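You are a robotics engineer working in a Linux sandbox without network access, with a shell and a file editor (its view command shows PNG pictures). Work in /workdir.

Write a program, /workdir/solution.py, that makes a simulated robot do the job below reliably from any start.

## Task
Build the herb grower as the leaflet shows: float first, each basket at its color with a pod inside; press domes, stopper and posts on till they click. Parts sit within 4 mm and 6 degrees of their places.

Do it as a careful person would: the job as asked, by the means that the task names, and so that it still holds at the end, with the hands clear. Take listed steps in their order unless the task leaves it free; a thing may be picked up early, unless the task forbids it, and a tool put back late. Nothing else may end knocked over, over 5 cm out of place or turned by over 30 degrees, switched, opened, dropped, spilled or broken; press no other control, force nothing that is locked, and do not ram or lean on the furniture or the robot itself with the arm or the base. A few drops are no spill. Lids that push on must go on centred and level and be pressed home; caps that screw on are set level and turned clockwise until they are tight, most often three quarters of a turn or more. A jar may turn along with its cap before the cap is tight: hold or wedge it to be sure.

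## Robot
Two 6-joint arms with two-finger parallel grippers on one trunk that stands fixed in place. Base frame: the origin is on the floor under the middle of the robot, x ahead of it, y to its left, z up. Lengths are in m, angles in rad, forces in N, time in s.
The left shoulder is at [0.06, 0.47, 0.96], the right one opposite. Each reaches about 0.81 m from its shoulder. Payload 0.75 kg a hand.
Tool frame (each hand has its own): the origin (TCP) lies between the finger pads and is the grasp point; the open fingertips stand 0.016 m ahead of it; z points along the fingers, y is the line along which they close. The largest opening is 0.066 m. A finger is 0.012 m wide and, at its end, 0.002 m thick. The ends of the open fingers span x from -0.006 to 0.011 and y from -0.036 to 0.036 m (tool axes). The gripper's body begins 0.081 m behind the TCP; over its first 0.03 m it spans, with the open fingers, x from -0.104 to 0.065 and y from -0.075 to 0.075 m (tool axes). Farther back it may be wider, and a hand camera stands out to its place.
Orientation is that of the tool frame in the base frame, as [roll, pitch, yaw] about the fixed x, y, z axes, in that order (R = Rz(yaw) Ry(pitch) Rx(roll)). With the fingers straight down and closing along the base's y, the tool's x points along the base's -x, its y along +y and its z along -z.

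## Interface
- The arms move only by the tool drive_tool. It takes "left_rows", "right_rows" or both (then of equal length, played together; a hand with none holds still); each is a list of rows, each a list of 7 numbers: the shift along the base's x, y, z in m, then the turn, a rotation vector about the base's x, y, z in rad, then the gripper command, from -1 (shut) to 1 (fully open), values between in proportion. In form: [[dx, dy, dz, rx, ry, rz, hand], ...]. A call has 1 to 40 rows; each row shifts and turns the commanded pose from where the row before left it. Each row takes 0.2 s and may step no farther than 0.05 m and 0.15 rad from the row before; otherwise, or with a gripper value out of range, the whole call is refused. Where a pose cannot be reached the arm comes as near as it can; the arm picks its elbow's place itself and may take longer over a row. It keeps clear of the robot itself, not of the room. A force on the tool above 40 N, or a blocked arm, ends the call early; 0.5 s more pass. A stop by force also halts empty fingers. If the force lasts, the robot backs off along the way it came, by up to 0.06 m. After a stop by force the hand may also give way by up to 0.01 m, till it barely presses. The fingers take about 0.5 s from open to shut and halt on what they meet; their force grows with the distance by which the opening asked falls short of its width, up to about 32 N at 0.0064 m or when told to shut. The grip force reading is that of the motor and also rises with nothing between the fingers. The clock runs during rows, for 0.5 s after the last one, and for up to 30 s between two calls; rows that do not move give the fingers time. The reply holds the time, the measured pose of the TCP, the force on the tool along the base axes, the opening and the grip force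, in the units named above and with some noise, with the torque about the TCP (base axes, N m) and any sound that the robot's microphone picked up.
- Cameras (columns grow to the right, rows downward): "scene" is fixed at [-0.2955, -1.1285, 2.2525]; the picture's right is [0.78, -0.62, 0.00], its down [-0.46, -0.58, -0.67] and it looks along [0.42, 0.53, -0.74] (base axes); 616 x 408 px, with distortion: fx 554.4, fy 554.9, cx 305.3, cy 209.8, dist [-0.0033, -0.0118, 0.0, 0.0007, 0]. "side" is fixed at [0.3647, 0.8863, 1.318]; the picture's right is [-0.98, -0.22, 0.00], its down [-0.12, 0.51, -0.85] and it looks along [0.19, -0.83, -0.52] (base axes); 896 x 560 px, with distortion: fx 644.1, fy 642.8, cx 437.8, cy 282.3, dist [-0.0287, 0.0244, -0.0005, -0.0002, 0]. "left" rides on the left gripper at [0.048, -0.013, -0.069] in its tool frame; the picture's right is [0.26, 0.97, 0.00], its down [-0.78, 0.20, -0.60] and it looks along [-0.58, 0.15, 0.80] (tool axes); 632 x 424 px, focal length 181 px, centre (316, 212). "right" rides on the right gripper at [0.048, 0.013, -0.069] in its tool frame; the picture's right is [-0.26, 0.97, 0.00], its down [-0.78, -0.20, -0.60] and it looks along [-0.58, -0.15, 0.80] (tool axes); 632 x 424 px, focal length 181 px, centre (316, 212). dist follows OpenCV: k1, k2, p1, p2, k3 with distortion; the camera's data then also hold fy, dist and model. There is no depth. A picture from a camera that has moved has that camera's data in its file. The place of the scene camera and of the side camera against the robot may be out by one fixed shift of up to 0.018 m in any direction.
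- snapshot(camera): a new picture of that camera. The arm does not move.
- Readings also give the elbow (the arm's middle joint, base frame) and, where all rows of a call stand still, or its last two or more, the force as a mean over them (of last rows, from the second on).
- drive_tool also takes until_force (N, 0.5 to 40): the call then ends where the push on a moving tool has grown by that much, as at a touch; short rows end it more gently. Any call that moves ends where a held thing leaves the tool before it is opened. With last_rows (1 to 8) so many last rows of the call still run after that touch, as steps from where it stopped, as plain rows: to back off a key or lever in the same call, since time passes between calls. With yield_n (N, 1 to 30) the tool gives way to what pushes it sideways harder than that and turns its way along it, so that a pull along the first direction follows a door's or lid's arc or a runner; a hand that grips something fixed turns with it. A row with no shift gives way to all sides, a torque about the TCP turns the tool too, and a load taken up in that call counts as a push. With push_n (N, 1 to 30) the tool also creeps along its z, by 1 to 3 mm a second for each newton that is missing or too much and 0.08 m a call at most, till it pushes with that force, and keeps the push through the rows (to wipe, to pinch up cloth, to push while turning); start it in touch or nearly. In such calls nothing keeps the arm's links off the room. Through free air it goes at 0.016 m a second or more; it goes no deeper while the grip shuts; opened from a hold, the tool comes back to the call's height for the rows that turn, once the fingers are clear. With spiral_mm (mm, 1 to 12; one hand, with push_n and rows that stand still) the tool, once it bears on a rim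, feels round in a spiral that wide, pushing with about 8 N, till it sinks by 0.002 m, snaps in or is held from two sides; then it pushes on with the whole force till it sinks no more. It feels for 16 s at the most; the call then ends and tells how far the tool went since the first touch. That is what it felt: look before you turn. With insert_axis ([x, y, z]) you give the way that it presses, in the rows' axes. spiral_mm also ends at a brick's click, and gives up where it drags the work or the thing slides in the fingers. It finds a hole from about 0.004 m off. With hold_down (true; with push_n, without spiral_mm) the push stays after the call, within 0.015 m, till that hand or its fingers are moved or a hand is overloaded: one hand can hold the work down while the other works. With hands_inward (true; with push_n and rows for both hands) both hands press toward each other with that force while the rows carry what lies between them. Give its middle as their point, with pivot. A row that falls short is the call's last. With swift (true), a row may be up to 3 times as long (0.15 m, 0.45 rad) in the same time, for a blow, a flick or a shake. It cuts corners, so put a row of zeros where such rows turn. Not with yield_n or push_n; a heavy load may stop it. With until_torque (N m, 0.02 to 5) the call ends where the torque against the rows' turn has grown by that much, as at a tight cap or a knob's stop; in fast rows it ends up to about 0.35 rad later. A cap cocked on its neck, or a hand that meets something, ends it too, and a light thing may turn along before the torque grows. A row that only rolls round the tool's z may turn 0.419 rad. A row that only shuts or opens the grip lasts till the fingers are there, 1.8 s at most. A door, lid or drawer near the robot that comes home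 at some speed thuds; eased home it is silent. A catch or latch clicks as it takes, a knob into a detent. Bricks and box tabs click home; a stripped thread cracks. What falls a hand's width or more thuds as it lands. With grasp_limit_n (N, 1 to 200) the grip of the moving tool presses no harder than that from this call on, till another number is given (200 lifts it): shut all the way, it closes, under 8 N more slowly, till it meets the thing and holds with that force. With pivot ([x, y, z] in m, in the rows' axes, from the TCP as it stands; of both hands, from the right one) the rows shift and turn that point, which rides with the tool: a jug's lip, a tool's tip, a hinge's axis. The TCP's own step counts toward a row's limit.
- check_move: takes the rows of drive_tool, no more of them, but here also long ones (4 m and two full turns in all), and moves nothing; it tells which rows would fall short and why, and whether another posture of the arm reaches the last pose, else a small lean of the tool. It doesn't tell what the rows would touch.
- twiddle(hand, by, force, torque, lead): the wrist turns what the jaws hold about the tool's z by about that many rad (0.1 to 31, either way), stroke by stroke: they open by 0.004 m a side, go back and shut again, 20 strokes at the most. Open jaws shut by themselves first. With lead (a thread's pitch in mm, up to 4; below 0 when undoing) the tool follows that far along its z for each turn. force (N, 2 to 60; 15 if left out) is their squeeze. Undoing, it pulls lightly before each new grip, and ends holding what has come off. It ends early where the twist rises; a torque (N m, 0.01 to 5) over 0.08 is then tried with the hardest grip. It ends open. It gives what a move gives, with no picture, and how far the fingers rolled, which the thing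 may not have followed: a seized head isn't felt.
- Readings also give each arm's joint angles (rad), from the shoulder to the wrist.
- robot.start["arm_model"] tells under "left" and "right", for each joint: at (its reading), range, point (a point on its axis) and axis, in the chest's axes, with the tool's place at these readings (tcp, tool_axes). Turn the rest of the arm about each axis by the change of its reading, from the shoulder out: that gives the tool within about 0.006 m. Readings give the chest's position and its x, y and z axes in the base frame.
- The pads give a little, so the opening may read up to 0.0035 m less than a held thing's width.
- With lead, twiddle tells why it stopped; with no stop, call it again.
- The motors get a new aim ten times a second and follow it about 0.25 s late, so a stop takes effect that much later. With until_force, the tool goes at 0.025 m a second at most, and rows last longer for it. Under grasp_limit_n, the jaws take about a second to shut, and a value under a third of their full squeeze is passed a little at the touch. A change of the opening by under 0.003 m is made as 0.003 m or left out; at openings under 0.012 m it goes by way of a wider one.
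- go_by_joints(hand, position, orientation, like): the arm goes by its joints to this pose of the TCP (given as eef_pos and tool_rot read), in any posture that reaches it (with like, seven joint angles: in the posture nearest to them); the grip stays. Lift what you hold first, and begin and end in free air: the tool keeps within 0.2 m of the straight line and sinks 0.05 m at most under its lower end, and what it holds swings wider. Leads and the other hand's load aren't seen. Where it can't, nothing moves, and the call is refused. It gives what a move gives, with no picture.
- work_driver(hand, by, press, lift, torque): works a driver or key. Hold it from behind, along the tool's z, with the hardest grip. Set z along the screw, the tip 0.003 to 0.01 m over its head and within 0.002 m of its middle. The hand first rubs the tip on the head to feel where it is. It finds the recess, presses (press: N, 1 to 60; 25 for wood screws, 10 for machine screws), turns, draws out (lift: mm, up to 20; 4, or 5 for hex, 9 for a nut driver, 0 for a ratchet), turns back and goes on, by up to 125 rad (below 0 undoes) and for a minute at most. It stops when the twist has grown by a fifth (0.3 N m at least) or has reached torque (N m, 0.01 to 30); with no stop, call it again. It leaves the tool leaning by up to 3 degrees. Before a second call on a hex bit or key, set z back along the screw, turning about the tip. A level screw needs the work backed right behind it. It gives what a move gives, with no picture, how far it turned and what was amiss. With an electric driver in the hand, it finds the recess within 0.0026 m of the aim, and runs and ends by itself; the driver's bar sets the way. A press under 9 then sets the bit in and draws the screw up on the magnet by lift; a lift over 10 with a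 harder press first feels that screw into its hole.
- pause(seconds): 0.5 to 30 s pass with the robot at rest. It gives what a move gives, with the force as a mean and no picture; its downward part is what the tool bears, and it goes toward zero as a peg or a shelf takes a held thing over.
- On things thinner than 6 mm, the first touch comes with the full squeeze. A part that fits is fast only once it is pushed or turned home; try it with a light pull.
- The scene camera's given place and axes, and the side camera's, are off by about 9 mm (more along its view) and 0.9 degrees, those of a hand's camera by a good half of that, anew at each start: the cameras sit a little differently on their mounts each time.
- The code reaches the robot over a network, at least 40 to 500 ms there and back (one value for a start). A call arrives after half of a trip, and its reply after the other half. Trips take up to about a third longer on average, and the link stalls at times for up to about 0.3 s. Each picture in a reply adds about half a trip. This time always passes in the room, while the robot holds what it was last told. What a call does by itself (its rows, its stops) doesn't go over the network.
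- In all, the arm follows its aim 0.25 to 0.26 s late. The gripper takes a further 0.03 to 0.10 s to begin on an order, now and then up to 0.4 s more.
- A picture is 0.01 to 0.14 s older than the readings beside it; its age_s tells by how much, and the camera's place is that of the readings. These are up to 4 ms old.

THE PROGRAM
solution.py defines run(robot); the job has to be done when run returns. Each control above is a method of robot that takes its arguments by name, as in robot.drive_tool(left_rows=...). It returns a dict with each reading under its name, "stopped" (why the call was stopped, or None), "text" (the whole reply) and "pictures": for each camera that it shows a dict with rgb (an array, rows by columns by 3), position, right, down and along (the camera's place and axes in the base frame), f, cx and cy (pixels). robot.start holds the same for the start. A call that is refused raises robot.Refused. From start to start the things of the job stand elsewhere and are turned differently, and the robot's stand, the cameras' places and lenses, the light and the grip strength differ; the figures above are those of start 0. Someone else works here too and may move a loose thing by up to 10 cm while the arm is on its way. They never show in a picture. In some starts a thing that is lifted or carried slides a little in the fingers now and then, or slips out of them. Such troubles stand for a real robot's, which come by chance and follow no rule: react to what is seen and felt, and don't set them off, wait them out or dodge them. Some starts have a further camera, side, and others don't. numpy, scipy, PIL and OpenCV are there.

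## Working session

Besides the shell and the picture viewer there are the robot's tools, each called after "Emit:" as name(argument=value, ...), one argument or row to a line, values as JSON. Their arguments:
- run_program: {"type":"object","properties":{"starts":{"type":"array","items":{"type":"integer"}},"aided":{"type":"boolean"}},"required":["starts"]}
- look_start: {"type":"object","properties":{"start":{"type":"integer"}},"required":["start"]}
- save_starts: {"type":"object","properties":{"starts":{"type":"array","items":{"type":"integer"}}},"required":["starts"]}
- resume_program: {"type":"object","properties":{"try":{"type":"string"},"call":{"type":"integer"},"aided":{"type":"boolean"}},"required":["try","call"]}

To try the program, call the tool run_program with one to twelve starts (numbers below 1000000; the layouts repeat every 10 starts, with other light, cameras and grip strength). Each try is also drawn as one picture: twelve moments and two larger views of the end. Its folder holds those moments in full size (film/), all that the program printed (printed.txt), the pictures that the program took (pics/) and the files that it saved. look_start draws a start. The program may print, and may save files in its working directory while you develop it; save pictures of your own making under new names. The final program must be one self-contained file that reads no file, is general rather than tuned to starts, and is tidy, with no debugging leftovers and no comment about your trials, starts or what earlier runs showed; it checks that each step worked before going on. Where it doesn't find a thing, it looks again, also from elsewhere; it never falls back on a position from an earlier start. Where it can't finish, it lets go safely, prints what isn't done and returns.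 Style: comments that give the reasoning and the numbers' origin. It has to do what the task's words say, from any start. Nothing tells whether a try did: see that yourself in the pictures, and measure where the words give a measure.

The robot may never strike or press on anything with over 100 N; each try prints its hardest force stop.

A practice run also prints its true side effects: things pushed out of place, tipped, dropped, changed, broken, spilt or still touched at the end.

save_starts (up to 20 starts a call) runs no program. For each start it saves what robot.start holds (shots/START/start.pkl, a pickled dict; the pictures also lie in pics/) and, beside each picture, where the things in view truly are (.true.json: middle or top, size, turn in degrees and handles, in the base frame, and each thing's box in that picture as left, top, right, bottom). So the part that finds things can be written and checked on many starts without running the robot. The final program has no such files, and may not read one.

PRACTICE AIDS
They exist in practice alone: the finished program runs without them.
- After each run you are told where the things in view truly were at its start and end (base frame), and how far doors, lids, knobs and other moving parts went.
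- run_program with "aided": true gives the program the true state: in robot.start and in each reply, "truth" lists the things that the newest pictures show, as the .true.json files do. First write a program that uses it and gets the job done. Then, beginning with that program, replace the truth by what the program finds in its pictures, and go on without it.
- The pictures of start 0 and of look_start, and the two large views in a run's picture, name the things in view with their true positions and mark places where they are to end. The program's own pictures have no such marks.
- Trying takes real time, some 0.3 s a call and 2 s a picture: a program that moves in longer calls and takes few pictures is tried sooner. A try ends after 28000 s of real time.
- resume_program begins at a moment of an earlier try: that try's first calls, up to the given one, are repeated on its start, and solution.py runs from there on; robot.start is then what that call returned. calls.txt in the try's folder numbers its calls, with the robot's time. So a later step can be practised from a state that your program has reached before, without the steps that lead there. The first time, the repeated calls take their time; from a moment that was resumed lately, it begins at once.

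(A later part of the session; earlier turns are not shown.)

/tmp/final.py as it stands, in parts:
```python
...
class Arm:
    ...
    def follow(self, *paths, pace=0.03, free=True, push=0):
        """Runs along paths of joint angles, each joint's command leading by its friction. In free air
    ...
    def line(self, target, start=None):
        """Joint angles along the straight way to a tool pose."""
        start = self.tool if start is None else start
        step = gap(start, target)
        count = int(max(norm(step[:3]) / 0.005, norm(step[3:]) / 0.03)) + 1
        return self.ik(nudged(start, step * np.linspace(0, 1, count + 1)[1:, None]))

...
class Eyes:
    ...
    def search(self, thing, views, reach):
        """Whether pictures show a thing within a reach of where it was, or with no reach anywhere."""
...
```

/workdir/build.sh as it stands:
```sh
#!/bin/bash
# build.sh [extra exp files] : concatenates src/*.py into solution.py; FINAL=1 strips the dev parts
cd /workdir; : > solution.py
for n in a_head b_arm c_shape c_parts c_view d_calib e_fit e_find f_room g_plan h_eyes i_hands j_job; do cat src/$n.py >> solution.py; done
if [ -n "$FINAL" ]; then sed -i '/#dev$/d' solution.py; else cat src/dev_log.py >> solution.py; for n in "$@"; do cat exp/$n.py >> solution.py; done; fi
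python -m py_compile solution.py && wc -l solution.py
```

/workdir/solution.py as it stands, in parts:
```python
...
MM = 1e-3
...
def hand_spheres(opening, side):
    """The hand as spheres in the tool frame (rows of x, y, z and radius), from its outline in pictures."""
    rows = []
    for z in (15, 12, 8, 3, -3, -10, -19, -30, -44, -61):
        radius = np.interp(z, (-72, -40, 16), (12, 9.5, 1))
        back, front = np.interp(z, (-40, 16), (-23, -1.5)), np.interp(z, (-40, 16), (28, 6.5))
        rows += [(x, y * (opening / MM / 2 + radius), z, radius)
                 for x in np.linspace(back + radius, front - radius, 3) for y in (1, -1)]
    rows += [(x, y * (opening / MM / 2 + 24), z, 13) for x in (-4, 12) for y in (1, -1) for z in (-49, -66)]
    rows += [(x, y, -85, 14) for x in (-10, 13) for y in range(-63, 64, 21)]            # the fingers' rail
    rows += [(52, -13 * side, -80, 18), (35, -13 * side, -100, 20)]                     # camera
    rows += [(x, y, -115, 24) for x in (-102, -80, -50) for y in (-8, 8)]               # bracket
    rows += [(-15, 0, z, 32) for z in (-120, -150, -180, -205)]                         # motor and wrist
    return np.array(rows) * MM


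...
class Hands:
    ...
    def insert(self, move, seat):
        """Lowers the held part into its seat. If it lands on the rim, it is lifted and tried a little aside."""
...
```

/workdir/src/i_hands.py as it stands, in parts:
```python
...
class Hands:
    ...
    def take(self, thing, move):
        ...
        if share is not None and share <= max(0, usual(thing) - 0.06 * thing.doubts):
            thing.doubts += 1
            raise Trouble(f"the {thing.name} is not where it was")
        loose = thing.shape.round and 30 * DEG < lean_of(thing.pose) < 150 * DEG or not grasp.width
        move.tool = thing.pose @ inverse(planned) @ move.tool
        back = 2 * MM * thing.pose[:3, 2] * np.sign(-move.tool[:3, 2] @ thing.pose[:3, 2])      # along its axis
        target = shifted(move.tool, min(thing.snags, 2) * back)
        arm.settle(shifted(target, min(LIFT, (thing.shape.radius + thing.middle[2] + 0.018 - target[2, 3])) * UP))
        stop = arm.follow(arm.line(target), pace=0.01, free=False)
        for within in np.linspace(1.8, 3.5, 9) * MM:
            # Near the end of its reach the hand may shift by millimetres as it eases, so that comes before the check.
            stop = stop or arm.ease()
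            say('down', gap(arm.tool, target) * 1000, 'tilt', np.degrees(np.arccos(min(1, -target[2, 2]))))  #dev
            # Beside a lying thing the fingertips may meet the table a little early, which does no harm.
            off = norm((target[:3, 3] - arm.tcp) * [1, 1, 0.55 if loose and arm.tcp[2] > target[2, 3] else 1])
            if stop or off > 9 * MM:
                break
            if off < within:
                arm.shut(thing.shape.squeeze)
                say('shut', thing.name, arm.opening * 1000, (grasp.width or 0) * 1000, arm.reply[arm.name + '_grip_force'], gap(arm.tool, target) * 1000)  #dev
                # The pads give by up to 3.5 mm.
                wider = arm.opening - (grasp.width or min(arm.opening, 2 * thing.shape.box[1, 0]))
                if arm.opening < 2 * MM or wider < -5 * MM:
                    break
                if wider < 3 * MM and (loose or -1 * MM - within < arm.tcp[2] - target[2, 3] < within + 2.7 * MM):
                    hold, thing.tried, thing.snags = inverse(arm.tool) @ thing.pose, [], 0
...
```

```bash
cd /workdir && cat src/g_plan.py src/c_parts.py
```

```text
# ---------------------------------------------------------------- planning

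LIFT = 0.055                # a straight lift that frees any part from its rack, cup or socket
CARRY = 0.8                 # the cost of one more pick and place; a tilt of 40 degrees costs 1
SEAT_COUNTS = 2.5           # a tilt weighs more at the seat, where a millimetre matters


def strain(arm, T, lift=LIFT):
    """How awkward tool poses are for the arm, the lift from them included; infinite out of reach.
    With the elbow bent by less than 1 rad, the hand's height begins to scatter from call to call."""
    near = norm(T[..., :3, 3] - HAND * T[..., :3, 2] - arm.shoulder) < norm(UPPER_ARM) + FOREARM
    slack, elbow, q = np.zeros(near.shape), np.zeros(near.shape), arm.ik(T[near])
    slack[near], elbow[near] = np.minimum(arm.slack(q), arm.slack(arm.ik(shifted(T[near], lift * UP)))), q[:, 2]
    tilt = np.arccos(np.clip(-T[..., 2, 2], -1, 1))
    cost = (tilt / (40 * DEG)) ** 2 + 4 * np.maximum(0.15 - slack, 0) + 0.7 * np.maximum(1 - elbow, 0)
    return np.where(slack > 0, cost, np.inf)


def tool_poses(shape, poses, grasps):
    """The tool's pose for each pose of a thing, each grasp, and each turn that leaves the thing the same."""
    turns = pose(R=turn(2, HEADINGS if shape.round else [0.0]))
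    return np.asarray(poses)[:, None, None] @ (turns @ np.array([grasp.pose for grasp in grasps])[:, None])


class Move:
    """A pick or a placing: the arm, its grasp, the tool's pose, and the cost of the whole route."""

    def __init__(self, arm, grasp, tool, cost, last):
        self.arm, self.grasp, self.tool, self.cost, self.last = arm, grasp, tool, cost, last


class Planner:
    """Neither arm reaches everything, and a grasp that suits a lying part does not suit its seat. So a
    part may be set down on the way and taken anew, also by the other arm."""

    def __init__(self, room, arms):
        self.room, self.arms, self.chance = room, arms, np.random.default_rng(0)

    @property
    def trays(self):
        return [thing for thing in self.room.things if thing.shape in (SMALL_TRAY, LARGE_TRAY)]

    def on_table(self, points, margin):
        """The table is sure to be under the trays and between them."""
        sides = ConvexHull(np.vstack([carry(tray.pose, tray.shape.skin)[:, :2] for tray in self.trays])).equations
        return (points[..., :2] @ sides[:, :2].T + sides[:, 2]).max(-1) < -margin

    def rests(self, thing):
        """Free, level places for a thing, standing and, unless it stands already, lying."""
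        shape, room = thing.shape, self.room
        spots = grid((0.25, -0.6), (0.75, 0.6), room.table, 0.016).reshape(-1, 3)
        spots = spots[self.on_table(spots, 0.005)]
        ways = [] if shape is POST else [(0, 0, 1)]             # a post would topple off its pin
        if lean_of(thing.pose) > 30 * DEG or shape is POST:
            ways += [(lean, yaw, 9) for lean, _ in shape.rests[1:2] if lean < 2 for yaw in HEADINGS[::3]]
        if not shape.round:
            ways = [(0, yaw, 9) for yaw in HEADINGS[::2]]
        poses = []
        for lean, yaw, every in ways:
            skin = carry(shape.resting(0 * UP, lean, yaw), shape.skin[::len(shape.skin) // 40 + 1])
            foot = spots[::every, None] + (skin + 8 * MM * unit(skin * [1, 1, 0])) * [1, 1, 0]
            on_tray = np.any([tray.distance(foot + 4 * MM * UP) < 0 for tray in self.trays], axis=0)
            level = spots[::every] + 8 * MM * UP * on_tray[:, :1]
            raised = level[:, None] + np.maximum(skin, [-1, -1, 12 * MM])
            free = (on_tray.all(1) | ~on_tray.any(1)) & (room.distance(raised, [thing]).min(1) > 10 * MM)
            poses += [shape.resting(spot, lean, yaw) for spot in level[free]]
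        return poses

    def crowding(self, arm, T, opening, thing):
        """How near the open hand comes to other things at tool poses and on its way down to them.
        The fingertips are meant to end close above the support, so they need room only higher up."""
        heights, wanted = np.array([2, 6, 20, LIFT / MM]) * MM, np.array([1, 8, 12, 12]) * MM
        clearance = self.room.clearance(arm, arm.ik(shifted(T[:, None], heights[:, None] * UP)), opening, [thing])
        return np.where(clearance.min(1) > -2.5 * MM, 1.5 * np.maximum(1 - clearance / wanted, 0).max(1), np.inf)

    def next_move(self, thing, goal):
        """The first move of the cheapest route to the goal: the pick, or if the thing is in a hand, the placing."""
        holder = next((arm for arm in self.arms if arm.held is thing), None)
        grasps = thing.shape.grasps + ([Grasp(inverse(holder.hold), 0, holder.took.grasp.opening)] if holder else [])
        poses = [thing.pose, goal] + self.rests(thing)
        tools = tool_poses(thing.shape, poses, grasps)
        # Costs by place, arm, grasp and turn.
        costs = np.stack([strain(arm, tools) for arm in self.arms], 1) + [[grasp.cost] for grasp in grasps]
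        costs[1] *= SEAT_COUNTS
        costs[0] += 0.4 * np.array([not thing.seen_by(arm) for arm in self.arms])[:, None, None]
        if thing.home is not None:              # a hand that takes it again should be able to put it back
            at_home = tool_poses(thing.shape, [thing.home], grasps)[0]
            costs[0] += 2 * np.isinf([strain(arm, at_home) for arm in self.arms])
        for R in thing.tried:                   # what has just failed may fail for the same reason again
            costs[0] += 0.3 * ((tools[0, ..., :3, :3] * R).sum((-1, -2)) > 1 + 2 * np.cos(8 * DEG))
        costs[np.isnan(costs)] = np.inf
        checked = np.zeros(costs.shape[:3], bool)
        if holder:
            own = self.arms.index(holder), -1
            placing = costs[(slice(None), *own)].copy()
            if np.isinf(placing[1]).all():      # it has shifted in the fingers, and half the lift will have to do
                placing[1] = SEAT_COUNTS * strain(holder, tools[1, -1], LIFT / 2)
            costs[0], costs[:, :, -1], checked[0] = np.inf, np.inf, True
            costs[(slice(None), *own)], costs[(0, *own)] = placing, 0
            costs[(1, *own)] += np.inf if thing.askew else 0
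        # Telling what the hand would touch is slow, so it is done only along the best route so far.
        while True:
            route, total = cheapest(costs.min(-1) + 0.15 * ~checked)
            if not route:
                raise Trouble(f"no arm can take the {thing.name} to its place")
            todo = [step for step in route if not checked[step]]
            if not todo:
                n, a, k = step = route[1 if holder else 0]
                return Move(self.arms[a], grasps[k], tools[n, k, costs[step].argmin()], total, route[1][0] == 1)
            for n, a, k in todo:
                some = np.isfinite(costs[n, a, k])
                costs[n, a, k, some] += self.crowding(self.arms[a], tools[n, k, some], grasps[k].opening, thing)
                checked[n, a, k] = True

    def improvise(self, thing, arm):
        """A pick for a round thing that no usual grasp gets at, by a random search that narrows down on
        the best. The fingers may stand askew to its axis, since they square it as they close."""
        outward = np.arctan2(*(thing.middle - arm.shoulder)[1::-1]) / DEG
        # A height on the axis, where that lies in the tool frame, heading, tilt, roll, and the opening.
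        # The axis stays midway between the fingers, or the first to touch would roll the thing out of reach.
        low = np.array([5, -1, -1.5, 9, outward - 45, 0, -100, 20])
        high = np.array([thing.shape.height / MM - 4, 6, 1.5, 16, outward + 45, 65, 100, 66])
        x = self.chance.uniform(low, high, (20000, 8))
        for narrowing in 0.08 * 0.85 ** np.arange(14):
            x[:, 7] = np.round(x[:, 7] / 3) * 3
            R = tool_axes(x[:, 4] * DEG, x[:, 5] * DEG) @ turn(2, x[:, 6] * DEG)
            T = pose(carry(thing.pose, x[:, :1] * MM * UP) - (R @ x[:, 1:4, None])[..., 0] * MM, R)
            skew, awkward = np.abs(R[:, :, 1] @ thing.pose[:3, 2]), strain(arm, T)
            room = np.full(len(x), -np.inf)
            for opening in np.unique(x[:, 7]):
                some = np.isfinite(awkward) & (skew < 0.45) & (x[:, 7] == opening)
                if some.any():
                    room[some] = np.min([self.room.clearance(arm, arm.ik(shifted(T[some], height * UP)), opening * MM)
                                         for height in (0.5 * MM, 20 * MM)], axis=0) / MM
            best = np.argsort(awkward + 3 * skew + 0.5 * x[:, 3] - np.minimum(room, 3.5))[:60]
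            T, room, opening = T[best[0]], room[best[0]], x[best[0], 7] * MM
            scatter = self.chance.normal(size=(1500, 8)) * (high - low) * narrowing
            x = np.clip(np.vstack([x[best], np.repeat(x[best], 25, 0) + scatter]), low, high)
        say('improvise', thing.name, x[0].round(0), round(room, 1))  #dev
        return Move(arm, Grasp(inverse(thing.pose) @ T, None, opening), T, 10, False) if room > -2 else None

    def pick(self, thing, goal):
        try:
            return self.next_move(thing, goal)
        except Trouble:
            if not thing.shape.round:
                raise
        for arm in sorted(self.arms, key=lambda arm: norm(arm.shoulder - thing.middle)):
            move = self.improvise(thing, arm)
            if move:
                return move
        raise Trouble(f"no hand can get at the {thing.name}")

    def rolling(self, basket, arm):
        """A lying basket's pose once it has rolled 60 degrees round its cone's tip toward an arm, and the
        poses of the float that pushes it near its foot: 5 mm above the table, and at first 8 mm away."""
        tip, along = place(basket.pose, CONE_TIP * MM * UP), unit(basket.pose[:3, 2] * [1, 1, 0])
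        side = np.sign(np.cross(along, arm.shoulder - tip)[2])
        turns = pose(tip, turn(2, side * np.linspace(0, 68, 18) * DEG)) @ pose(-tip)
        beside = place(basket.pose, 15 * MM * UP) - side * 34 * MM * np.cross(UP, along)
        return turns[-3] @ basket.pose, pose(place(turns, [*beside[:2], self.room.table + 5 * MM]))

    def pushing(self, thing):
        """The handiest way to press on a thing."""
        pushes = thing.shape.pushes
        tools = tool_poses(thing.shape, [thing.pose], pushes)[0]
        costs = np.array([strain(arm, tools) + 1.5 * norm(arm.tcp - thing.middle) for arm in self.arms])
        for arm, own in zip(self.arms, costs):
            some = np.isfinite(own)
            if some.any():
                own[some] += (self.crowding(arm, tools[some], pushes[0].opening, thing)
                              + 0.03 * np.abs(arm.ik(tools[some]) - arm.q).max(-1))
        a, k, n = np.unravel_index(costs.argmin(), costs.shape)
        if np.isinf(costs[a, k, n]):
            raise Trouble(f"no hand can press on the {thing.name}")
        return Move(self.arms[a], pushes[k], tools[k, n], costs[a, k, n], True)

    def better_place(self, trough, loads):
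        """Where to drag the trough so that the long parts, which stay in one hand, reach it with little
        tilt (the small ones lie between these). Loads are such parts, each with its seat's pose in the
        trough's frame. None if the trough stands well."""
        steps = np.array([(x, y, 0, 0, 0, yaw) for yaw in np.arange(-60, 61, 15) * DEG
                          for x, y, _ in grid((-0.16, -0.16), (0.161, 0.161), 0, 0.02).reshape(-1, 3)])
        effort = 15 * norm(steps[:, :3]) + 1.5 * np.abs(steps[:, 5])
        steps, effort = steps[np.argsort(effort)], np.sort(effort)
        # It needs room all along its way; overhanging the trays' line by 5 cm it still stands safely.
        foot = trough.shape.skin[trough.shape.skin[:, 2] < 5 * MM][::2]
        keep = self.on_table(carry(nudged(trough.pose, steps), foot[::4]), -0.05).all(1)
        for share in (1, 0.75, 0.5, 0.25):
            way = carry(nudged(trough.pose, share * steps[keep]), foot)
            keep[keep] = self.room.distance(way, self.room.work, table=False).min(1) > 0.012 * share
        keep[0] = True
        places, worst = nudged(trough.pose, steps[keep]), 0
        for thing, seat in loads:
            grasps = [grasp for grasp in thing.shape.grasps if grasp.pose[2, 2] < -0.45]
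            tools = tool_poses(thing.shape, [thing.pose, *places @ seat], grasps)
            costs = [strain(arm, tools).min(-1) + [grasp.cost for grasp in grasps] for arm in self.arms]
            worst = np.maximum(worst, np.min([(cost[0] + SEAT_COUNTS * cost[1:]).min(-1) for cost in costs], axis=0))
        best = np.argmin(worst + effort[keep])
        say('pull? worst', worst[0], worst[best], steps[keep][best] * [1000, 1000, 0, 0, 0, 1 / DEG])  #dev
        return places[best] if worst[0] > 3 and best > 0 else None

    def wall_pinch(self, trough, goal):
        """Where to take the trough to drag it to a goal. Pulled at r and moving by v it turns by
        (r x v) / k^2, where k is about 85 mm, the mean reach of its foot; that should be the turn wanted."""
        tools = tool_poses(TROUGH, [trough.pose, goal], TROUGH.grasps)[:, :, 0]
        step, k = gap(trough.pose, goal), 0.085
        astray = np.cross(tools[0, :, :3, 3] - trough.middle, step[:3])[:, 2] - k ** 2 * step[5]
        way = np.hypot(norm(step[:3]), k * step[5])
        costs = np.array([strain(arm, tools).sum(0) for arm in self.arms]) + 30 * np.abs(astray) / way
        for arm, own in zip(self.arms, costs):
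            own[np.abs(np.diff(arm.ik(tools), axis=0)).max((0, 2)) > 2] = np.inf        # the wrist would have to unwind
            some = np.isfinite(own)
            if some.any():
                own[some] += self.crowding(arm, tools[0, some], TROUGH.grasps[0].opening, trough)
        a, g = np.unravel_index(costs.argmin(), costs.shape)
        if np.isinf(costs[a, g]):
            raise Trouble("no hand reaches the trough")
        say('pinch', self.arms[a].name, costs[a, g], astray[g] / k ** 2 / DEG, TROUGH.grasps[g].pose[:3, 3] * 1000)  #dev
        return Move(self.arms[a], TROUGH.grasps[g], tools[0, g], costs[a, g], False)


def cheapest(costs):
    """The cheapest route from place 0 to place 1 with up to five picks, as the
    (place, arm, grasp) of each pick and placing, and its cost."""
    flat = costs.reshape(len(costs), -1)
    left = np.where(np.arange(len(flat)) == 1, 0, np.inf)
    for _ in range(5):
        left[0] = np.inf
        after = flat + left[:, None]
        before = flat + after.min(0) + CARRY
        left = np.minimum(left, before.min(1))
    route, n = [], 0
    while np.isfinite(left[0]) and left[n] > 0:
        hold = before[n].argmin()
        route += [(m, *np.unravel_index(hold, costs.shape[1:])) for m in (n, after[:, hold].argmin())]
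        n = route[-1][0]
    return route, left[0]


# The kit and its two trays, as measured in close pictures. Weights are in N. Most feet have a
# 2 mm chamfer, so the lowest edge that shows lies that much above the support.
EAR_X, EAR_TOP, RIM, FLOOR, PLATE = 141, 50, 66, 6, 8
FLANGE, COLLAR, POST_PIN, POST_SHOULDER, PLUG = 43, 46, 18, 158, 8.5
CONE_TIP = -45.5            # where the line through a basket's foot and flange meets its axis
STEM_HOLE, FILL_HOLE = (103, 22), (103, -22)
BASKET_HOLES = [(x, 8) for x in (-100, -48, 4, 56)]
LABELS = [(x, -34) for x, _ in BASKET_HOLES]
RACK_HOLES = [(x, -92) for x in (-114, -38, 38, 114)]
SOCKETS = [(-50, -105), (50, -105)]
TROUGH = Shape(Slab(2, RIM, rounded(260, 110, 11), rounded(249, 99, 6)),
               Turned(ring(35.5, 30, FLOOR, 40), *STEM_HOLE),
               *[Turned(ring(26.4, 10, 2, EAR_TOP), x) for x in (-EAR_X, EAR_X)],
               hidden=[Slab(0, FLOOR, rounded(256, 106, 9))],
               grasps=[pinch([x, y, RIM - 10], heading + flip, tilt, 10, 5.5, 24)
                       for x, y, heading in [(x, y, 0) for x in range(-100, 101, 25) for y in (-52.2, 52.2)]
                       + [(x, y, 90) for x in (-127.2, 127.2) for y in (-27, 27)]
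                       for flip in (0, 180) for tilt in range(-40, 41, 10)])
# The deck is wider than the hand, so a finger goes into each of two neighbouring holes.
DECK = Shape(Slab(2, PLATE, rounded(260, 110, 11), circle(10.5, *STEM_HOLE), circle(23, *FILL_HOLE),
                  *[circle(34, *hole) for hole in BASKET_HOLES]),
             marks=[lines_at(rounded(45.5, 25.5, 0.1, *label), PLATE) for label in LABELS], weight=1.2, rests=[(0, 20)],
             grasps=[pinch([x + 26, y, 4], heading, tilt, 11, 18.5, 19, ((x + 26) / 80) ** 2)
                     for x, y in BASKET_HOLES[:3] for heading in (-90, 90) for tilt in range(-40, 41, 10)])
LAMP = Shape(Slab(2, 14, rounded(310, 40, 11), circle(9.6, -EAR_X), circle(9.6, EAR_X)), weight=1.2, rests=[(0, 20)],
             grasps=[pinch([x, 0, 7], heading, tilt, 10, 40, 16, (x / 22) ** 2)
                     for x in range(-40, 41, 10) for heading in (0, 180) for tilt in range(-40, 41, 10)])
BASKET = Shape(Turned([(0, 0), (11.1, 0.7), (15.6, FLANGE), (21.4, FLANGE), (21.4, COLLAR), (17.4, COLLAR), (17.4, 58),
                       (14.2, 58), (13.3, FLANGE), (9, 3), (0, 3)]), rests=[(0, 8), (76, 2), (180, 2)],
               grasps=round_grasps(COLLAR + 2.5, 34.8, (FLANGE + 1.5, 42.8), (12, 26)), squeeze=12)
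POD = Shape(Turned([(0, 0), (6.5, 0), (8.4, 2), (12.4, 46.5), (0, 47)]), marks=[lines_at(circle(6), 47.5)],
            rests=[(0, 6), (85, 4), (180, 4)], grasps=round_grasps(35, 24.5, (38, 24.5), (14, 20)), squeeze=6)
DOME = Shape(Capped(20.2, 13), marks=[lines_at(circle(35.2), 0)], clear=True, rests=[(0, 6), (180, 4)],
             grasps=round_grasps(3, 41), pushes=pushes_on(32), squeeze=30)
FLOAT = Shape(Turned([(0, 0), (11.5, 0), (13.5, 2), (13.5, 20.5), (3.7, 22.5), (3.7, 84), (0, 84)]),
              rests=[(0, 6), (90, 2)], grasps=round_grasps(66, 7.4, (45, 7.4), (11, 27)), squeeze=15)
STOPPER = Shape(Turned([(0, 0), (9.8, 0), (11.7, 2), (11.7, PLUG), (14.7, PLUG), (14.7, 21), (0, 22)]),
                rests=[(0, 4), (90, 2), (180, 4)], grasps=round_grasps(PLUG + 2, 29.4, (14, 29.4)),
                pushes=pushes_on(21.5))
# Tilted far back, the camera would look down the post and not see how it sits in the fingers.
POST = Shape(Turned([(0, 0), (4.3, 0), (4.3, POST_PIN), (7.4, POST_PIN), (7.4, POST_SHOULDER), (4.2, POST_SHOULDER),
                     (4.2, 172.5), (2.5, 174.5), (0, 174.5)]), weight=0.5, rests=[(0, 6), (90, 2)],
             grasps=round_grasps(110, 14.8, (100, 14.8), back=10), pushes=pushes_on(POST_SHOULDER + 2.5, 8.4))
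LEAFLET = Shape(Slab(-2, 0, rounded(306, 422, 0.1, 153)))       # it stands at 61 degrees
SMALL_TRAY = Shape(Slab(0, 8, rounded(330, 250, 14)),
                   Slab(50, 54, rounded(310, 52, 0.1, 0, -92), *[circle(34, *hole) for hole in RACK_HOLES]),
                   *[Turned(ring(32, 21, 8, 22), x, -22) for x, _ in RACK_HOLES],
                   hidden=[Slab(8, 50, rounded(6, 52, 0.1, x, -92)) for x in (-152, 152)])
LARGE_TRAY = Shape(Slab(0, 8, rounded(330, 250, 14)), *[Turned(ring(23, 11, 8, 25.5), *socket) for socket in SOCKETS],
                   hidden=[Slab(8, 20, rounded(8, 180, 0.1, x, 20)) for x in (-107, 107)])
```

```bash
cd /workdir && cp -r src dev/src_022 && python - <<'EOF'
import sys
sys.path.insert(0,'dev'); from ed import *
sub('f_room','''        rows += [(x, y * (opening / MM / 2 + radius), z, radius)
                 for x in np.linspace(back + radius, front - radius, 3) for y in (1, -1)]
''','''        rows += [(x, y * (opening / MM / 2 + radius), z, radius)
                 for x in np.linspace(back + radius, front - radius, 3) for y in (1, -1)]
        if -50 < z < 5:                     # the finger's back is narrower, and stands off by 0.43 mm for each mm
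            rows += [(x, y * (opening / MM / 2 + 9 - 0.43 * z - radius), z, radius)
                     for x in (0.7 * back + radius, 0.7 * front - radius) for y in (1, -1)]
''')
EOF
./build.sh && python - <<'EOF'
import sys; sys.path.insert(0,'/workdir')
import solution as S, numpy as np
np.set_printoptions(precision=1, suppress=True, linewidth=150)
h=S.hand_spheres(0.0,1)*1000
print(len(h))
print(h[(h[:,1]>0)&(h[:,2]>-50)])
EOF
cat dev/fake2.py | head -80
```

```text
2665 solution.py
118
[[ -0.7   1.2  15.    1.2]
 [  2.5   1.2  15.    1.2]
 [  5.7   1.2  15.    1.2]
 [ -1.4   1.6  12.    1.6]
 [  2.5   1.6  12.    1.6]
 [  6.4   1.6  12.    1.6]
 [ -2.4   2.2   8.    2.2]
 [  2.5   2.2   8.    2.2]
 [  7.4   2.2   8.    2.2]
 [ -3.5   3.    3.    3. ]
 [  2.5   3.    3.    3. ]
 [  8.5   3.    3.    3. ]
 [ -1.6   4.7   3.    3. ]
 [  5.1   4.7   3.    3. ]
 [ -4.9   3.9  -3.    3.9]
 [  2.5   3.9  -3.    3.9]
 [  9.9   3.9  -3.    3.9]
 [ -2.3   6.4  -3.    3.9]
 [  5.8   6.4  -3.    3.9]
 [ -6.5   4.9 -10.    4.9]
 [  2.5   4.9 -10.    4.9]
 [ 11.5   4.9 -10.    4.9]
 [ -3.1   8.4 -10.    4.9]
 [  6.6   8.4 -10.    4.9]
 [ -8.6   6.3 -19.    6.3]
 [  2.5   6.3 -19.    6.3]
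 [ 13.6   6.3 -19.    6.3]
 [ -4.1  10.9 -19.    6.3]
 [  7.6  10.9 -19.    6.3]
 [-11.2   8.  -30.    8. ]
 [  2.5   8.  -30.    8. ]
 [ 16.2   8.  -30.    8. ]
 [ -5.4  13.9 -30.    8. ]
 [  8.9  13.9 -30.    8. ]
 [-13.2   9.8 -44.    9.8]
 [  2.5   9.8 -44.    9.8]
 [ 18.2   9.8 -44.    9.8]
 [ -6.3  18.1 -44.    9.8]
 [  9.8  18.1 -44.    9.8]
 [ -4.   24.  -49.   13. ]
 [ 12.   24.  -49.   13. ]]
# kinematic stand-in with blind vision stubs: catches plain bugs in planning/handling. usage: fake2.py 20 21 ..
import sys,os,pickle,numpy as np,time
sys.path.insert(0,'/workdir/dev')
from fake import *
D='/tmp/f'+sys.argv[1]; os.makedirs(D,exist_ok=True); os.chdir(D)
for k in('pose','norm','UP','MM','DEG','lean_of'): globals()[k]=G[k]
def go(s):
    r=R(f'/workdir/runs/007_start{s}'); F=pickle.load(open(f'/workdir/runs/007_start{s}/found.pkl','rb')); G['_D'].clear()
    for p in r.start['pictures'].values(): p['rgb']=np.zeros((424,632,3),np.uint8)
    def stock(j):
        by={}
        for n,T in F: by.setdefault(n,[]).append(T)
        for n,L in dict(trough=[j.trough],deck=[j.deck],lamp=[j.lamp],float=[j.float],stopper=[j.stopper],pod=j.pods,dome=j.domes,post=j.posts,small=j.trays[:1],large=j.trays[1:],leaflet=[j.leaflet],**{c:[b] for c,b in zip(G['COLOURS'],j.baskets)}).items():
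            for t,T in zip(L,by[n]):
                t.pose=T; t.pose=G['levelled'](t); j.room.things.append(t)
        j.room.table=np.mean([t.pose[2,3] for t in j.trays]); j.room.work=[j.trough]
        t=j.stopper; on=j.room.distance((t.middle*[1,1,0]+(j.room.table+.004)*UP)[None],[t],False)[0]<0
        t.pose=t.shape.resting(t.middle*[1,1,0]+(j.room.table+.008*on)*UP,*((np.pi/2,np.arctan2(t.pose[1,2],t.pose[0,2])) if s in(25,26) else ()))
        if j.lamp.pose[:3,0]@j.deck.pose[:3,0]<0: j.lamp.pose=j.lamp.pose@pose(R=G['turn'](2,np.pi))
        for a in j.arms: a.paints=np.float32(list(G['PAINTS'].values())); j.hands.rise(a,max(1.04-a.tcp[2],.005))
    G['Job'].take_stock=stock
    G['fit']=lambda t,*a,**k:1.; G['likeness']=lambda *a:.5; G['guesses']=lambda *a:[]; G['Eyes'].find_post=lambda *a:True; G['fit_post']=lambda *a,**k:(2,1)
    take=G.setdefault('_take',G['Hands'].take)
    def take2(h,t,m): r.w=m.grasp.width or .03; return take(h,t,m)
    G['Hands'].take=take2
    drive=r.drive_tool
    def d2(**kw):
        o=drive(**kw)
        for h in r.a:
            if o[h+'_grip_width']<1e-4: o[h+'_grip_width']=r.w
        o['text']='heard: snap' if np.random.rand()<.15 else ''; return o
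    r.drive_tool=d2; G['note']=lambda *a:0
    t=time.time(); G['run'](r); print(s,'sim',round(r.t),'cpu',round(time.time()-t)); os.system(f"grep -v '!' out.txt > out{s}.txt; grep -E 'TROUBLE|pull|improv' out{s}.txt")
for s in sys.argv[1:]: go(int(s))
```

```bash
cd /workdir && cat src/b_arm.py
```

```text
# ---------------------------------------------------------------- the arms

# Link lengths as in robot.start["arm_model"]: upper arm (with its sideways kink), forearm, hand.
UPPER_ARM = np.array([0.0595, 0.0, 0.300])
FOREARM, HAND = 0.300, 0.1997
# The model's joint ranges less a margin. The elbow stays bent and the wrist kinked, because a
# straight one turns a millimetre of command into a large swing of the joints.
JOINT_RANGE = np.array([[-2.0, 2.0], [-1.7, 1.222], [0.50, 2.9], [-1.5, 1.5], [0.22, 2.12], [-2.97, 2.97]])
# The joints are position servos with dry friction. Their stiffness is in N m/rad; the rest is from
# moving them to and fro in free air: the lead (rad) by which a command must run ahead before a joint
# follows, and how that lead and the joint's sag grow with each N m of the arm's own weight.
STIFFNESS = np.array([43.0, 200.0, 230.0, 10.4, 37.0, 10.4])
LEAD = np.array([2.6, 4.3, 7.7, 2.2, 2.8, 3.0]) * 1e-3
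LEAD_PER_TORQUE = np.array([0, 1.25, 0, 0, 0, 0]) * 1e-3
SAG_PER_TORQUE = np.array([0, 2.6, 2.0, 7.0, 5.0, 0]) * 1e-3
FULL_OPENING = 0.066


class Arm:
    """One arm. All poses and joint angles that pass in and out of this class are the true ones,
    that is the readings corrected by the calibration."""

    def __init__(self, robot, name):
        self.robot, self.name = robot, name
        self.side = s = 1 if name == "left" else -1
        self.stated_shoulder = np.add(robot.start["arm_model"][name]["point"][1], robot.start["chest position"])
        self.stated_mount = pose([0.04775, -0.01266 * s, -0.06938], Rotation.from_matrix(np.transpose(
            [[0.2561 * s, 0.9666, 0], [-0.7761, 0.2056 * s, -0.5962], [-0.5763, 0.1528 * s, 0.8028]])).as_matrix())
        self.errors = np.zeros(15)              # what the calibration finds; see ARM_ERRORS
        self.picture, self.camera_shifts = robot.start["pictures"][name], []
        self.paints = None                      # the paints as its camera sees them
        self.grip = 1.0
        # The thing in the hand; its pose in the tool frame, by the latest picture and as it was
        # taken; the move that took it.
        self.held, self.hold, self.first_hold, self.took = None, None, None, None
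        self.clicks = 0                         # how many have been heard
        self.take_reading(robot.start)
        self.lose_command()

    # -- kinematics

    @property
    def shoulder(self):
        return self.stated_shoulder + self.errors[12:]

    def links(self, q):
        """Tool pose, and a point on and the direction of each joint's axis."""
        q = np.asarray(q, float)
        s = -self.side              # the left arm is the right one's mirror image
        waist = turn(2, s * q[..., 0])
        upper = waist @ turn(1, q[..., 1])
        fore = upper @ turn(1, q[..., 2])
        rolled = fore @ turn(2, s * q[..., 3])
        hand = rolled @ turn(1, q[..., 4]) @ turn(2, s * q[..., 5])
        elbow = self.shoulder + upper @ UPPER_ARM
        wrist = elbow + FOREARM * fore[..., 2]
        shoulder = np.broadcast_to(self.shoulder, wrist.shape)
        points = np.stack([shoulder, shoulder, elbow, wrist, wrist, wrist], -2)
        axes = np.stack([s * waist[..., 2], waist[..., 1], waist[..., 1],
                         s * fore[..., 2], rolled[..., 1], s * hand[..., 2]], -2)
        return pose(wrist + HAND * hand[..., 2], hand), points, axes

    def fk(self, q):
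        return self.links(q)[0]

    def ik(self, T):
        """Joint angles for tool poses, elbow up; beyond reach the elbow comes out straight."""
        s = -self.side
        wrist = T[..., :3, 3] - HAND * T[..., :3, 2] - self.shoulder
        upper, kink = norm(UPPER_ARM), np.arctan2(UPPER_ARM[0], UPPER_ARM[2])
        bend = np.arccos(np.clip(((wrist ** 2).sum(-1) - upper ** 2 - FOREARM ** 2) / (2 * upper * FOREARM), -1, 1))
        azimuth = np.arctan2(wrist[..., 1], wrist[..., 0])
        lift = (np.arctan2(norm(wrist[..., :2]), wrist[..., 2])
                - np.arctan2(FOREARM * np.sin(bend), upper + FOREARM * np.cos(bend)))
        M = np.swapaxes(turn(2, azimuth) @ turn(1, lift + bend), -1, -2) @ T[..., :3, :3]
        return np.stack([s * azimuth, lift - kink, bend + kink, s * np.arctan2(M[..., 1, 2], M[..., 0, 2]),
                         np.arccos(np.clip(M[..., 2, 2], -1, 1)), s * np.arctan2(M[..., 2, 1], -M[..., 2, 0])], -1)

    def slack(self, q):
        """How far joint angles stay inside their ranges; below 0 they are out of reach."""
        read = q - self.errors[:6]
        return np.minimum(read - JOINT_RANGE[:, 0], JOINT_RANGE[:, 1] - read).min(-1)

    def camera_at(self, read, errors):
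        """The hand camera's pose at these joint readings if the arm had these errors."""
        T = self.fk(read + errors[..., :6]) @ nudged(self.stated_mount, errors[..., 6:12])
        return shifted(T, errors[..., 12:] - self.errors[12:])

    def give(self, q, force, at=(0, 0, 0)):
        """How far the joints yield to a force on a point of the tool frame."""
        T, points, axes = self.links(q)
        return (np.cross(place(T, at)[..., None, :] - points, force[..., None, :]) * axes).sum(-1) / STIFFNESS

    def rest(self, q):
        """How far beyond its command each joint comes to rest, and by how much more or less through friction."""
        T, points, axes = self.links(q)
        elbow, wrist = points[..., 2, :], points[..., 3, :]
        torque = 0
        for joint, middle, weight in ((1, (self.shoulder + elbow) / 2, 7.8), (2, (elbow + wrist) / 2, 7.8),
                                      (5, place(T, [0, 0, -0.11]), 8.8)):
            moment = (np.cross(middle[..., None, :] - points, -weight * UP) * axes).sum(-1)
            torque = torque + moment * (np.arange(6) <= joint)
        load = self.give(q, -self.held.shape.weight * UP) if self.held else 0
        return SAG_PER_TORQUE * torque + load, LEAD + LEAD_PER_TORQUE * np.abs(torque)

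    # -- readings

    def take_reading(self, reply):
        self.reply = reply
        # The position reading is finer than the joints', the joints' turn finer than the angles'.
        joints = np.delete(reply[self.name + "_joint angles"], 2)
        self.read = self.ik(pose(reply[self.name + "_eef_pos"] + self.errors[12:], self.fk(joints)[:3, :3]))
        self.opening = reply[self.name + "_grip_width"]
        if self.held:
            self.held.pose = self.tool @ self.hold

    @property
    def q(self):
        return self.read + self.errors[:6]

    @property
    def tool(self):
        return self.fk(self.q)

    @property
    def tcp(self):
        return self.tool[:3, 3]

    def listen(self, reply):
        self.clicks += bool(re.search("heard:.*(snap|click)", reply["text"]))
        return reply

    def look(self):
        self.picture = picture = self.listen(self.robot.snapshot(camera=self.name))["pictures"][self.name]
        axes = Rotation.from_matrix(np.transpose([picture["right"], picture["down"], picture["along"]])).as_matrix()
        stated = pose(picture["position"], axes) @ inverse(self.stated_mount)
        # The camera's stated place is the freshest reading there is, but for a fixed shift.
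        self.camera_shifts.append(stated[:3, 3] - self.reply[self.name + "_eef_pos"])
        return View(self, picture, self.ik(shifted(stated, self.errors[12:] - np.median(self.camera_shifts, 0))))

    def imagine(self, T):
        """The view from another tool pose, to tell what it would show; its pixels mean nothing."""
        return View(self, self.picture, self.ik(T) - self.errors[:6])

    # -- commands

    def lose_command(self):
        """Rows count from the robot's last command, which it does not tell. At first and after a
        stop it is only known to be near the tool; the next moves show where."""
        self.command = self.read - self.rest(self.read)[0]
        self.command_variance = 20.0            # in units of one move's own scatter, squared
        self.drag = np.zeros(6)                 # which way each joint was last pulled, -1 to 1

    def send(self, commands, grip=None, **options):
        """Plays joint commands, one a row, with a new grip from the second row on. Returns the text
        of what ended the call early, if anything."""
        poses = [self.fk(self.command)]
        for T in self.fk(commands):
            last = poses[-1]
            step = gap(last, T)
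            pieces = int(max(norm(step[:3]) / 0.048, norm(step[3:]) / 0.145)) + 1
            poses += [nudged(last, step * k / pieces) for k in range(1, pieces + 1)]
        poses = np.array(poses)
        rows = np.c_[gap(poses[:-1], poses[1:]).round(7), np.full(len(poses) - 1, self.grip)]
        if grip is not None:
            rows[1:, 6] = self.grip = grip
        self.command = commands[-1]
        for part in np.array_split(rows, (len(rows) + 39) // 40):
            reply = self.listen(self.robot.drive_tool(**{self.name + "_rows": part.tolist()}, **options))
            self.take_reading(reply)
            if reply["stopped"] or "out of reach" in reply["text"]:
                self.lose_command()
                return reply["stopped"] or "out of reach"
        return None

    def paced(self, start, path, pace):
        """A path cut into rows of pace metres, easing in and out."""
        path = np.vstack([start, path])
        steps = gap(self.fk(path[:-1]), self.fk(path[1:]))
        length = np.r_[0, np.cumsum(np.maximum(norm(steps[:, :3]), 0.33 * norm(steps[:, 3:])) + 1e-9)]
        marks = [0.0]
        while marks[-1] < length[-1]:
            done = marks[-1]
            marks.append(done + min(pace, 5 * MM + 1.2 * done, 2 * MM + 0.55 * (length[-1] - done)))
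        return np.transpose([np.interp(marks[1:], length, angles) for angles in path.T])

    def follow(self, *paths, pace=0.03, free=True, push=0):
        """Runs along paths of joint angles, each joint's command leading by its friction. In free air
        the place where the arm comes to rest corrects the idea of where the command lies. push adds
        to the commands, to press."""
        rows = self.q[None]
        for path in paths:
            rows = np.vstack([rows, self.paced(rows[-1], path, pace)])
        rows = rows - self.errors[:6]
        # A joint turns round only for more than 1 mrad, which is about the noise of its reading.
        drags, turning = [], rows[0]
        for row in rows[1:]:
            moved = (np.abs(row - turning) > 1e-3) | ((row - turning) * self.drag > 0) & (np.abs(self.drag) == 1)
            self.drag = np.where(moved, np.sign(row - turning), self.drag)
            turning = np.where(moved, row, turning)
            drags.append(self.drag)
        sag, lead = self.rest(rows[1:])
        commands = rows[1:] - sag + lead * np.array(drags) + push
        start = self.read
        stop = self.send(np.vstack([commands, commands[-1]]))
        if free and not stop:
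            # Only a joint that did move tells where its command is; one that stuck only bounds it.
            miss = self.read - rows[-1]
            slid = ((self.read - start) * self.drag > 1.5e-3) | (miss * self.drag < 0)
            beyond = miss - np.clip(miss, lead[-1] * (self.drag - 1), lead[-1] * (self.drag + 1))
            gain = self.command_variance / (self.command_variance + 1)
            self.command = self.command + gain * np.where(slid, miss, beyond)
            self.command_variance = gain + 0.04
        return stop

    def line(self, target, start=None):
        """Joint angles along the straight way to a tool pose."""
        start = self.tool if start is None else start
        step = gap(start, target)
        count = int(max(norm(step[:3]) / 0.005, norm(step[3:]) / 0.03)) + 1
        return self.ik(nudged(start, step * np.linspace(0, 1, count + 1)[1:, None]))

    def swing(self, q, start=None):
        """Joint angles along the way that turns each joint evenly."""
        start = self.q if start is None else start
        return np.linspace(start, q, int(np.abs(q - start).max() / 0.025) + 2)[1:]

    def settle(self, target, within=1.0 * MM, tries=3):
        """Corrects the last millimetres to a pose in free air. Each move scatters by 0.7 mm."""
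        for _ in range(tries):
            miss = gap(self.tool, target)
            if norm(miss[:2]) < within and abs(miss[2]) < 2 * within and norm(miss[3:]) < 12 * within:
                break
            self.follow(self.line(target), pace=0.008)

    def press(self, over, force, at):
        """Bears down with a force, at a point of the tool frame, keeping over a pose. The joints'
        commands run ahead by just what that force bends them, so that nothing pushes sideways."""
        target = shifted(over, (self.tcp[2] - over[2, 3] - 1.5 * MM) * UP)
        return self.follow(self.line(target), pace=1 * MM, free=False, push=self.give(self.q, -force * UP, at))

    def ease(self, grip=None, **options):
        """Takes the joints' commands back to where friction alone holds the arm still."""
        self.drag = np.zeros(6)
        return self.send(np.tile(self.read - self.rest(self.read)[0], (4, 1)), grip, **options)

    def set_opening(self, width):
        self.ease(float(np.clip(2 * width / FULL_OPENING - 1, -1, 1)))

    def shut(self, force):
        self.ease(-1.0, grasp_limit_n=force)
```

```bash
cd /workdir && grep -m3 -h " down " runs/021_start*/out.txt | head -5; python - <<'EOF'
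import re,glob,numpy as np
seqs=[]
for f in sorted(glob.glob('runs/0[12][0-9]_start*/out.txt')):
    n=int(f[5:8])
    if n<17: continue
    cur=[]
    for l in open(f,errors='ignore'):
        m=re.search(r'(?<!set) down \[([^\]]*)\]',l)
        if m: cur.append([float(x) for x in m.group(1).split()]); continue
        if cur and ('picked' in l or 'TROUBLE' in l or '=====' in l or ' pick ' in l or 'pinch' in l or 'pushed' in l):
            seqs.append((f,np.array(cur),'TROUBLE' in l and 'fingers' in l,l[:60].strip())); cur=[]
print(len(seqs), sum(s[2] for s in seqs))
for th in (2.6,2.8,3,3.2,3.5):
    hit=[s for s in seqs if len(s[1])>1 and ((s[1][1:,:2]*s[1][:-1,:2]).sum(1)>th**2).any()]
    print(th,len(hit),sum(s[2] for s in hit))
    if th==3:
        for s in hit: print('   ',s[0][5:18],s[3],s[1][:4,:3].round(1).tolist())
EOF
```

```text
152 down [-0.5 -1.1  0.8 -1.2  2.9  1.4] tilt 0.0
207 down [-0.4 -0.7 -1.3  1.1 -5.4 -4.2] tilt 10.0
221 set down [ 1.2  1.2 -2.1  6.7 -4.5 -0.9] [426.  -8. 740.]
148 down [ 3.3 -2.4  4.8 -5.9  0.6  0. ] tilt 20.0
151 down [-0.1 -1.2 -1.   4.8 -1.4  1.3] tilt 20.0
2080 44
2.6 56 17
2.8 43 15
3 30 13
    017_start307/ 697 TROUBLE the fingers did not close well on the yellow bas [[-3.4, -2.5, -7.2], [-4.0, -1.8, -10.5]]
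    017_start317/ 1050 TROUBLE the fingers did not close well on the yellow ba [[-1.4, -0.6, -2.4], [-1.3, -1.8, -3.3], [-0.4, -2.9, -2.5], [-1.7, -3.4, -4.9]]
    018_start321/ 1239 TROUBLE the fingers did not close well on the pod [[4.6, 2.9, -2.7], [4.1, 3.6, -2.2], [5.9, 2.8, 3.1], [7.0, -0.1, 4.4]]
    018_start323/ 205 TROUBLE the fingers did not close well on the float [[1.3, 0.7, 1.0], [1.3, 1.3, 0.9], [-0.6, -0.1, -2.2], [1.0, 1.5, 6.7]]
    018_start323/ 1297 TROUBLE the fingers did not close well on the pod [[3.4, 2.1, 7.4], [2.3, 0.8, 6.9], [-1.6, 0.0, -3.1], [5.2, 1.8, 12.9]]
    018_start323/ 2507 picked post askew False False -1.6 0.73 [[-5.8, 0.3, -9.1], [-2.2, -0.1, -4.1], [-1.6, -0.7, -3.9], [-1.5, -0.5, -4.0]]
    018_start323/ 2668 TROUBLE the fingers did not close well on the post [[-2.9, 3.9, -8.0], [-1.7, 4.6, -7.9], [-1.9, 2.9, -8.0], [-1.9, 2.8, -8.3]]
    018_start323/ 2745 picked post askew False False -1.6 0.69 [[-1.4, 0.8, -4.1], [-0.8, 1.2, -3.9], [-1.1, 1.7, -5.2], [-1.5, 2.4, -5.7]]
    018_start325/ 1771 picked stopper askew False False -1.1 0.9 [[-1.3, 3.0, -3.7], [-1.4, 2.7, -5.0], [-2.1, 1.6, -3.3], [0.0, 1.2, -2.0]]
    018_start329/ 1562 picked dome askew False False -1.1 0.7 [[0.5, 0.5, -1.4], [-1.7, 2.8, -6.9], [-1.9, 2.4, -6.0], [-0.9, 2.3, -3.9]]
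    019_start346/ 531 picked red basket askew False False -0.5 0.83 [[0.7, -2.5, 1.5], [1.2, -3.4, 2.2], [-0.6, -0.8, 0.1]]
    020_start350/ 582 picked red basket askew False False -0.5 0.86 [[1.1, -1.9, 2.6], [1.9, -2.7, 4.5], [2.5, -3.5, 5.8], [0.3, -0.7, 0.7]]
    020_start352/ 1587 TROUBLE the fingers did not close well on the dome [[-1.3, -2.8, -3.8], [-1.0, -2.8, -3.6], [-0.3, -2.5, -3.5], [0.1, -2.5, -3.7]]
    020_start352/ 1629 TROUBLE the fingers did not close well on the dome [[-2.0, 0.7, -5.5], [-1.2, 0.5, -4.1], [-3.7, 0.5, -7.1], [-2.3, -0.8, -6.5]]
    020_start352/ 1668 picked dome askew False False -1.1 0.64 [[-3.8, -1.2, -3.8], [-2.2, -1.6, -2.9], [-1.2, -0.7, -3.2], [-0.5, -1.5, -3.0]]
    020_start356/ 2139 TROUBLE the fingers did not close well on the dome [[-0.7, -1.9, -5.9], [-3.9, -1.3, -11.2], [-2.3, -1.3, -5.9], [-1.7, -1.8, -5.6]]
    020_start357/ 183 picked float askew False False -1.2 0.76 [[-1.9, 3.2, -4.4], [-1.9, 3.0, -4.6], [0.9, 0.2, -0.9]]
    020_start357/ 834 picked yellow basket askew False False -0.0 0.88 [[-1.7, -1.3, -4.2], [-0.4, 1.1, -3.0], [-3.5, -2.3, -10.2], [-2.2, 0.3, -4.5]]
    020_start359/ 1917 picked dome askew False False -0.7 0.7 [[1.5, -2.6, 2.2], [1.6, -2.9, 2.2], [1.2, -1.8, 2.1], [1.1, -1.8, -0.4]]
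    020_start372/ 1231 TROUBLE the fingers did not close well on the dome [[-2.0, -0.6, -5.3], [-2.5, -1.8, -3.4], [-1.9, -2.2, -4.8], [-1.1, -1.9, -4.5]]
    021_start380/ 1803 picked dome askew False False -0.9 0.58 [[-2.0, -1.1, 1.1], [1.1, -2.0, 3.8], [1.6, -1.6, 2.2], [2.3, -2.4, 3.7]]
    021_start381/ 1343 TROUBLE the fingers did not close well on the pod [[1.4, 0.4, 3.5], [-1.1, -0.3, -3.9], [-3.3, -1.1, -7.6], [-1.8, -1.0, -4.1]]
    021_start381/ 1380 TROUBLE the fingers did not close well on the pod [[-2.7, -1.5, -4.6], [-3.5, -1.4, -6.0], [-3.4, -1.7, -7.3], [-0.8, -0.4, -4.6]]
    021_start381/ 1569 picked dome askew False False -1.2 0.78 [[1.5, -2.5, 2.6], [2.2, -3.5, 3.7], [0.6, -1.7, -1.9], [-0.5, 0.1, -3.6]]
    021_start394/ 1160 picked pod askew False False -0.4 0.85 [[-2.6, -0.2, -4.3], [-2.2, -0.1, -3.1], [-3.6, -0.4, -3.9], [-4.6, -1.8, -4.9]]
    021_start397/ 172 picked float askew True False -0.7 0.6 [[-2.9, 2.9, -4.9], [-2.5, 2.4, -6.0], [-2.0, 2.1, -5.0], [-2.1, 2.1, -5.7]]
    022_start400/ 596 picked red basket askew False False -0.6 0.87 [[2.3, -1.7, -0.5], [1.6, -1.9, -1.4], [3.5, -3.5, 2.2], [0.3, -0.5, -1.5]]
    022_start400/ 824 picked yellow basket askew False False -1.0 0.89 [[-1.6, -2.3, -2.5], [-2.4, -2.3, -3.8], [0.1, -0.3, -0.3]]
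    022_start401/ 1290 TROUBLE the fingers did not close well on the pod [[5.3, 1.5, 1.3], [5.2, 2.0, 1.9], [5.2, 1.4, 4.0], [4.5, 2.7, 3.0]]
    022_start401/ 1326 picked pod askew False False -0.6 0.66 [[1.4, 3.3, -5.6], [0.7, 3.1, -5.3], [1.6, 4.1, -3.7], [-0.7, 0.2, -1.4]]
3.2 21 11
3.5 15 8
```

```bash
cd /workdir && python - <<'EOF'
import sys
sys.path.insert(0,'dev'); from ed import *
sub('i_hands','''        stop = arm.follow(arm.line(target), pace=0.01, free=False)
        for within in''','''        stop, aside = arm.follow(arm.line(target), pace=0.01, free=False), np.zeros(2)
        for within in''')
sub('i_hands','''            if stop or off > 9 * MM:
                break
''','''            # Held aside twice running by more than moves scatter, a finger rides on a neighbour and might upset it.
            before, aside = aside, (target[:3, 3] - arm.tcp)[:2]
            if stop or off > 9 * MM or aside @ before > (3.3 * MM) ** 2:
                break
''')
EOF
./build.sh && (timeout 560 python dev/fake2.py 20 21 22 23 24 > /tmp/fa.txt 2>&1 & timeout 560 python dev/fake2.py 25 26 27 28 29 > /tmp/fb.txt 2>&1; wait; cut -c1-150 /tmp/fa.txt /tmp/fb.txt | head -70)
```

```text
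2667 solution.py
15 pull? worst inf 1.12 [-60.  60.   0.   0.   0.   0.]
44 pull? worst 1.12 1.12 [-0. -0.  0.  0.  0.  0.]
638 improvise yellow basket [24.  6.  0. 11. 17. 41. 46. 48.] 3.9
16 pull? worst 6.11 1.97 [-0. 40.  0.  0.  0. 60.]
53 pull? worst 1.97 1.97 [-0. -0.  0.  0.  0.  0.]
1662 TROUBLE the stopper does not click
14 pull? worst inf 3.74 [-100.   20.    0.    0.    0.   30.]
54 pull? worst 3.74 3.74 [-0. -0.  0.  0.  0.  0.]
14 pull? worst 0.3 0.3 [-0. -0.  0.  0.  0.  0.]
18 pull? worst 2.02 0.33 [-40.  -0.   0.   0.   0.  15.]
20 sim 2043 cpu 38
21 sim 1984 cpu 33
22 sim 1374 cpu 23
23 sim 1892 cpu 31
24 sim 1948 cpu 33
14 pull? worst 10.16 0.4 [-80.  20.   0.   0.   0.  15.]
45 pull? worst 0.4 0.4 [-0. -0.  0.  0.  0.  0.]
13 pull? worst 0.5 0.5 [-0. -0.  0.  0.  0.  0.]
17 pull? worst 2.1 0.88 [-40.  20.   0.   0.   0.   0.]
14 pull? worst 2.9 0.43 [-80.  40.   0.   0.   0.   0.]
17 pull? worst inf 1.12 [ -0.  20.   0.   0.   0. -15.]
52 pull? worst 1.12 1.12 [-0. -0.  0.  0.  0.  0.]
584 improvise yellow basket [ 46.   6.  -1.  14.  -9.  52. -31.  66.] 3.5
25 sim 2152 cpu 37
26 sim 1989 cpu 38
27 sim 2042 cpu 38
28 sim 1914 cpu 33
29 sim 1879 cpu 35
```

```bash
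cd /workdir && for f in /tmp/f20/out2?.txt /tmp/f25/out2?.txt; do echo $f $(grep -c ' pick ' $f) $(grep -c '=====' $f); done; grep -E '=====|fetch|Stopped|pick ' /tmp/f20/out22.txt | cut -c1-80 | head -70; cat /tmp/fa.txt | grep -i -E "stopp|trace"
```

```text
/tmp/f20/out20.txt 49 18
/tmp/f20/out21.txt 47 18
/tmp/f20/out22.txt 26 18
/tmp/f20/out23.txt 44 18
/tmp/f20/out24.txt 46 18
/tmp/f25/out25.txt 49 18
/tmp/f25/out26.txt 48 18
/tmp/f25/out27.txt 50 18
/tmp/f25/out28.txt 46 18
/tmp/f25/out29.txt 42 18
3 ===== float
64 pick float right 2.12
123 ===== deck
137 pick deck left 1.57
145 pick deck left 1.57
213 ===== red basket
227 pick red basket right 1.25
282 ===== green basket
292 pick green basket right 7.17
332 pick green basket left 4.16
348 pick green basket left 3.76
399 ===== yellow basket
414 pick yellow basket right 3.69
466 ===== purple basket
476 pick purple basket right 5.64
532 pick purple basket right 4.15
596 ===== pod in the green basket
606 pick pod right 6.96
649 ===== pod in the purple basket
662 pick pod right 3.75
708 ===== pod in the yellow basket
717 pick pod right 2.03
760 ===== pod in the red basket
769 pick pod right 5.0
823 ===== dome on the green basket
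833 pick dome right 6.78
884 ===== dome on the purple basket
894 pick dome right 4.03
930 ===== dome on the yellow basket
943 pick dome right 2.07
996 ===== dome on the red basket
1008 pick dome right 7.42
1051 pick dome right 1.74
1059 pick dome right 1.34
1098 ===== stopper
1107 pick stopper right 1.1
1150 ===== post
1165 pick post left 1.02
1222 ===== post
1232 pick post left 4.54
1277 ===== lamp bar
1290 pick lamp bar left 3.86
1300 pick lamp bar left 3.86
1308 pick lamp bar left 3.86
1662 TROUBLE the stopper does not click
```

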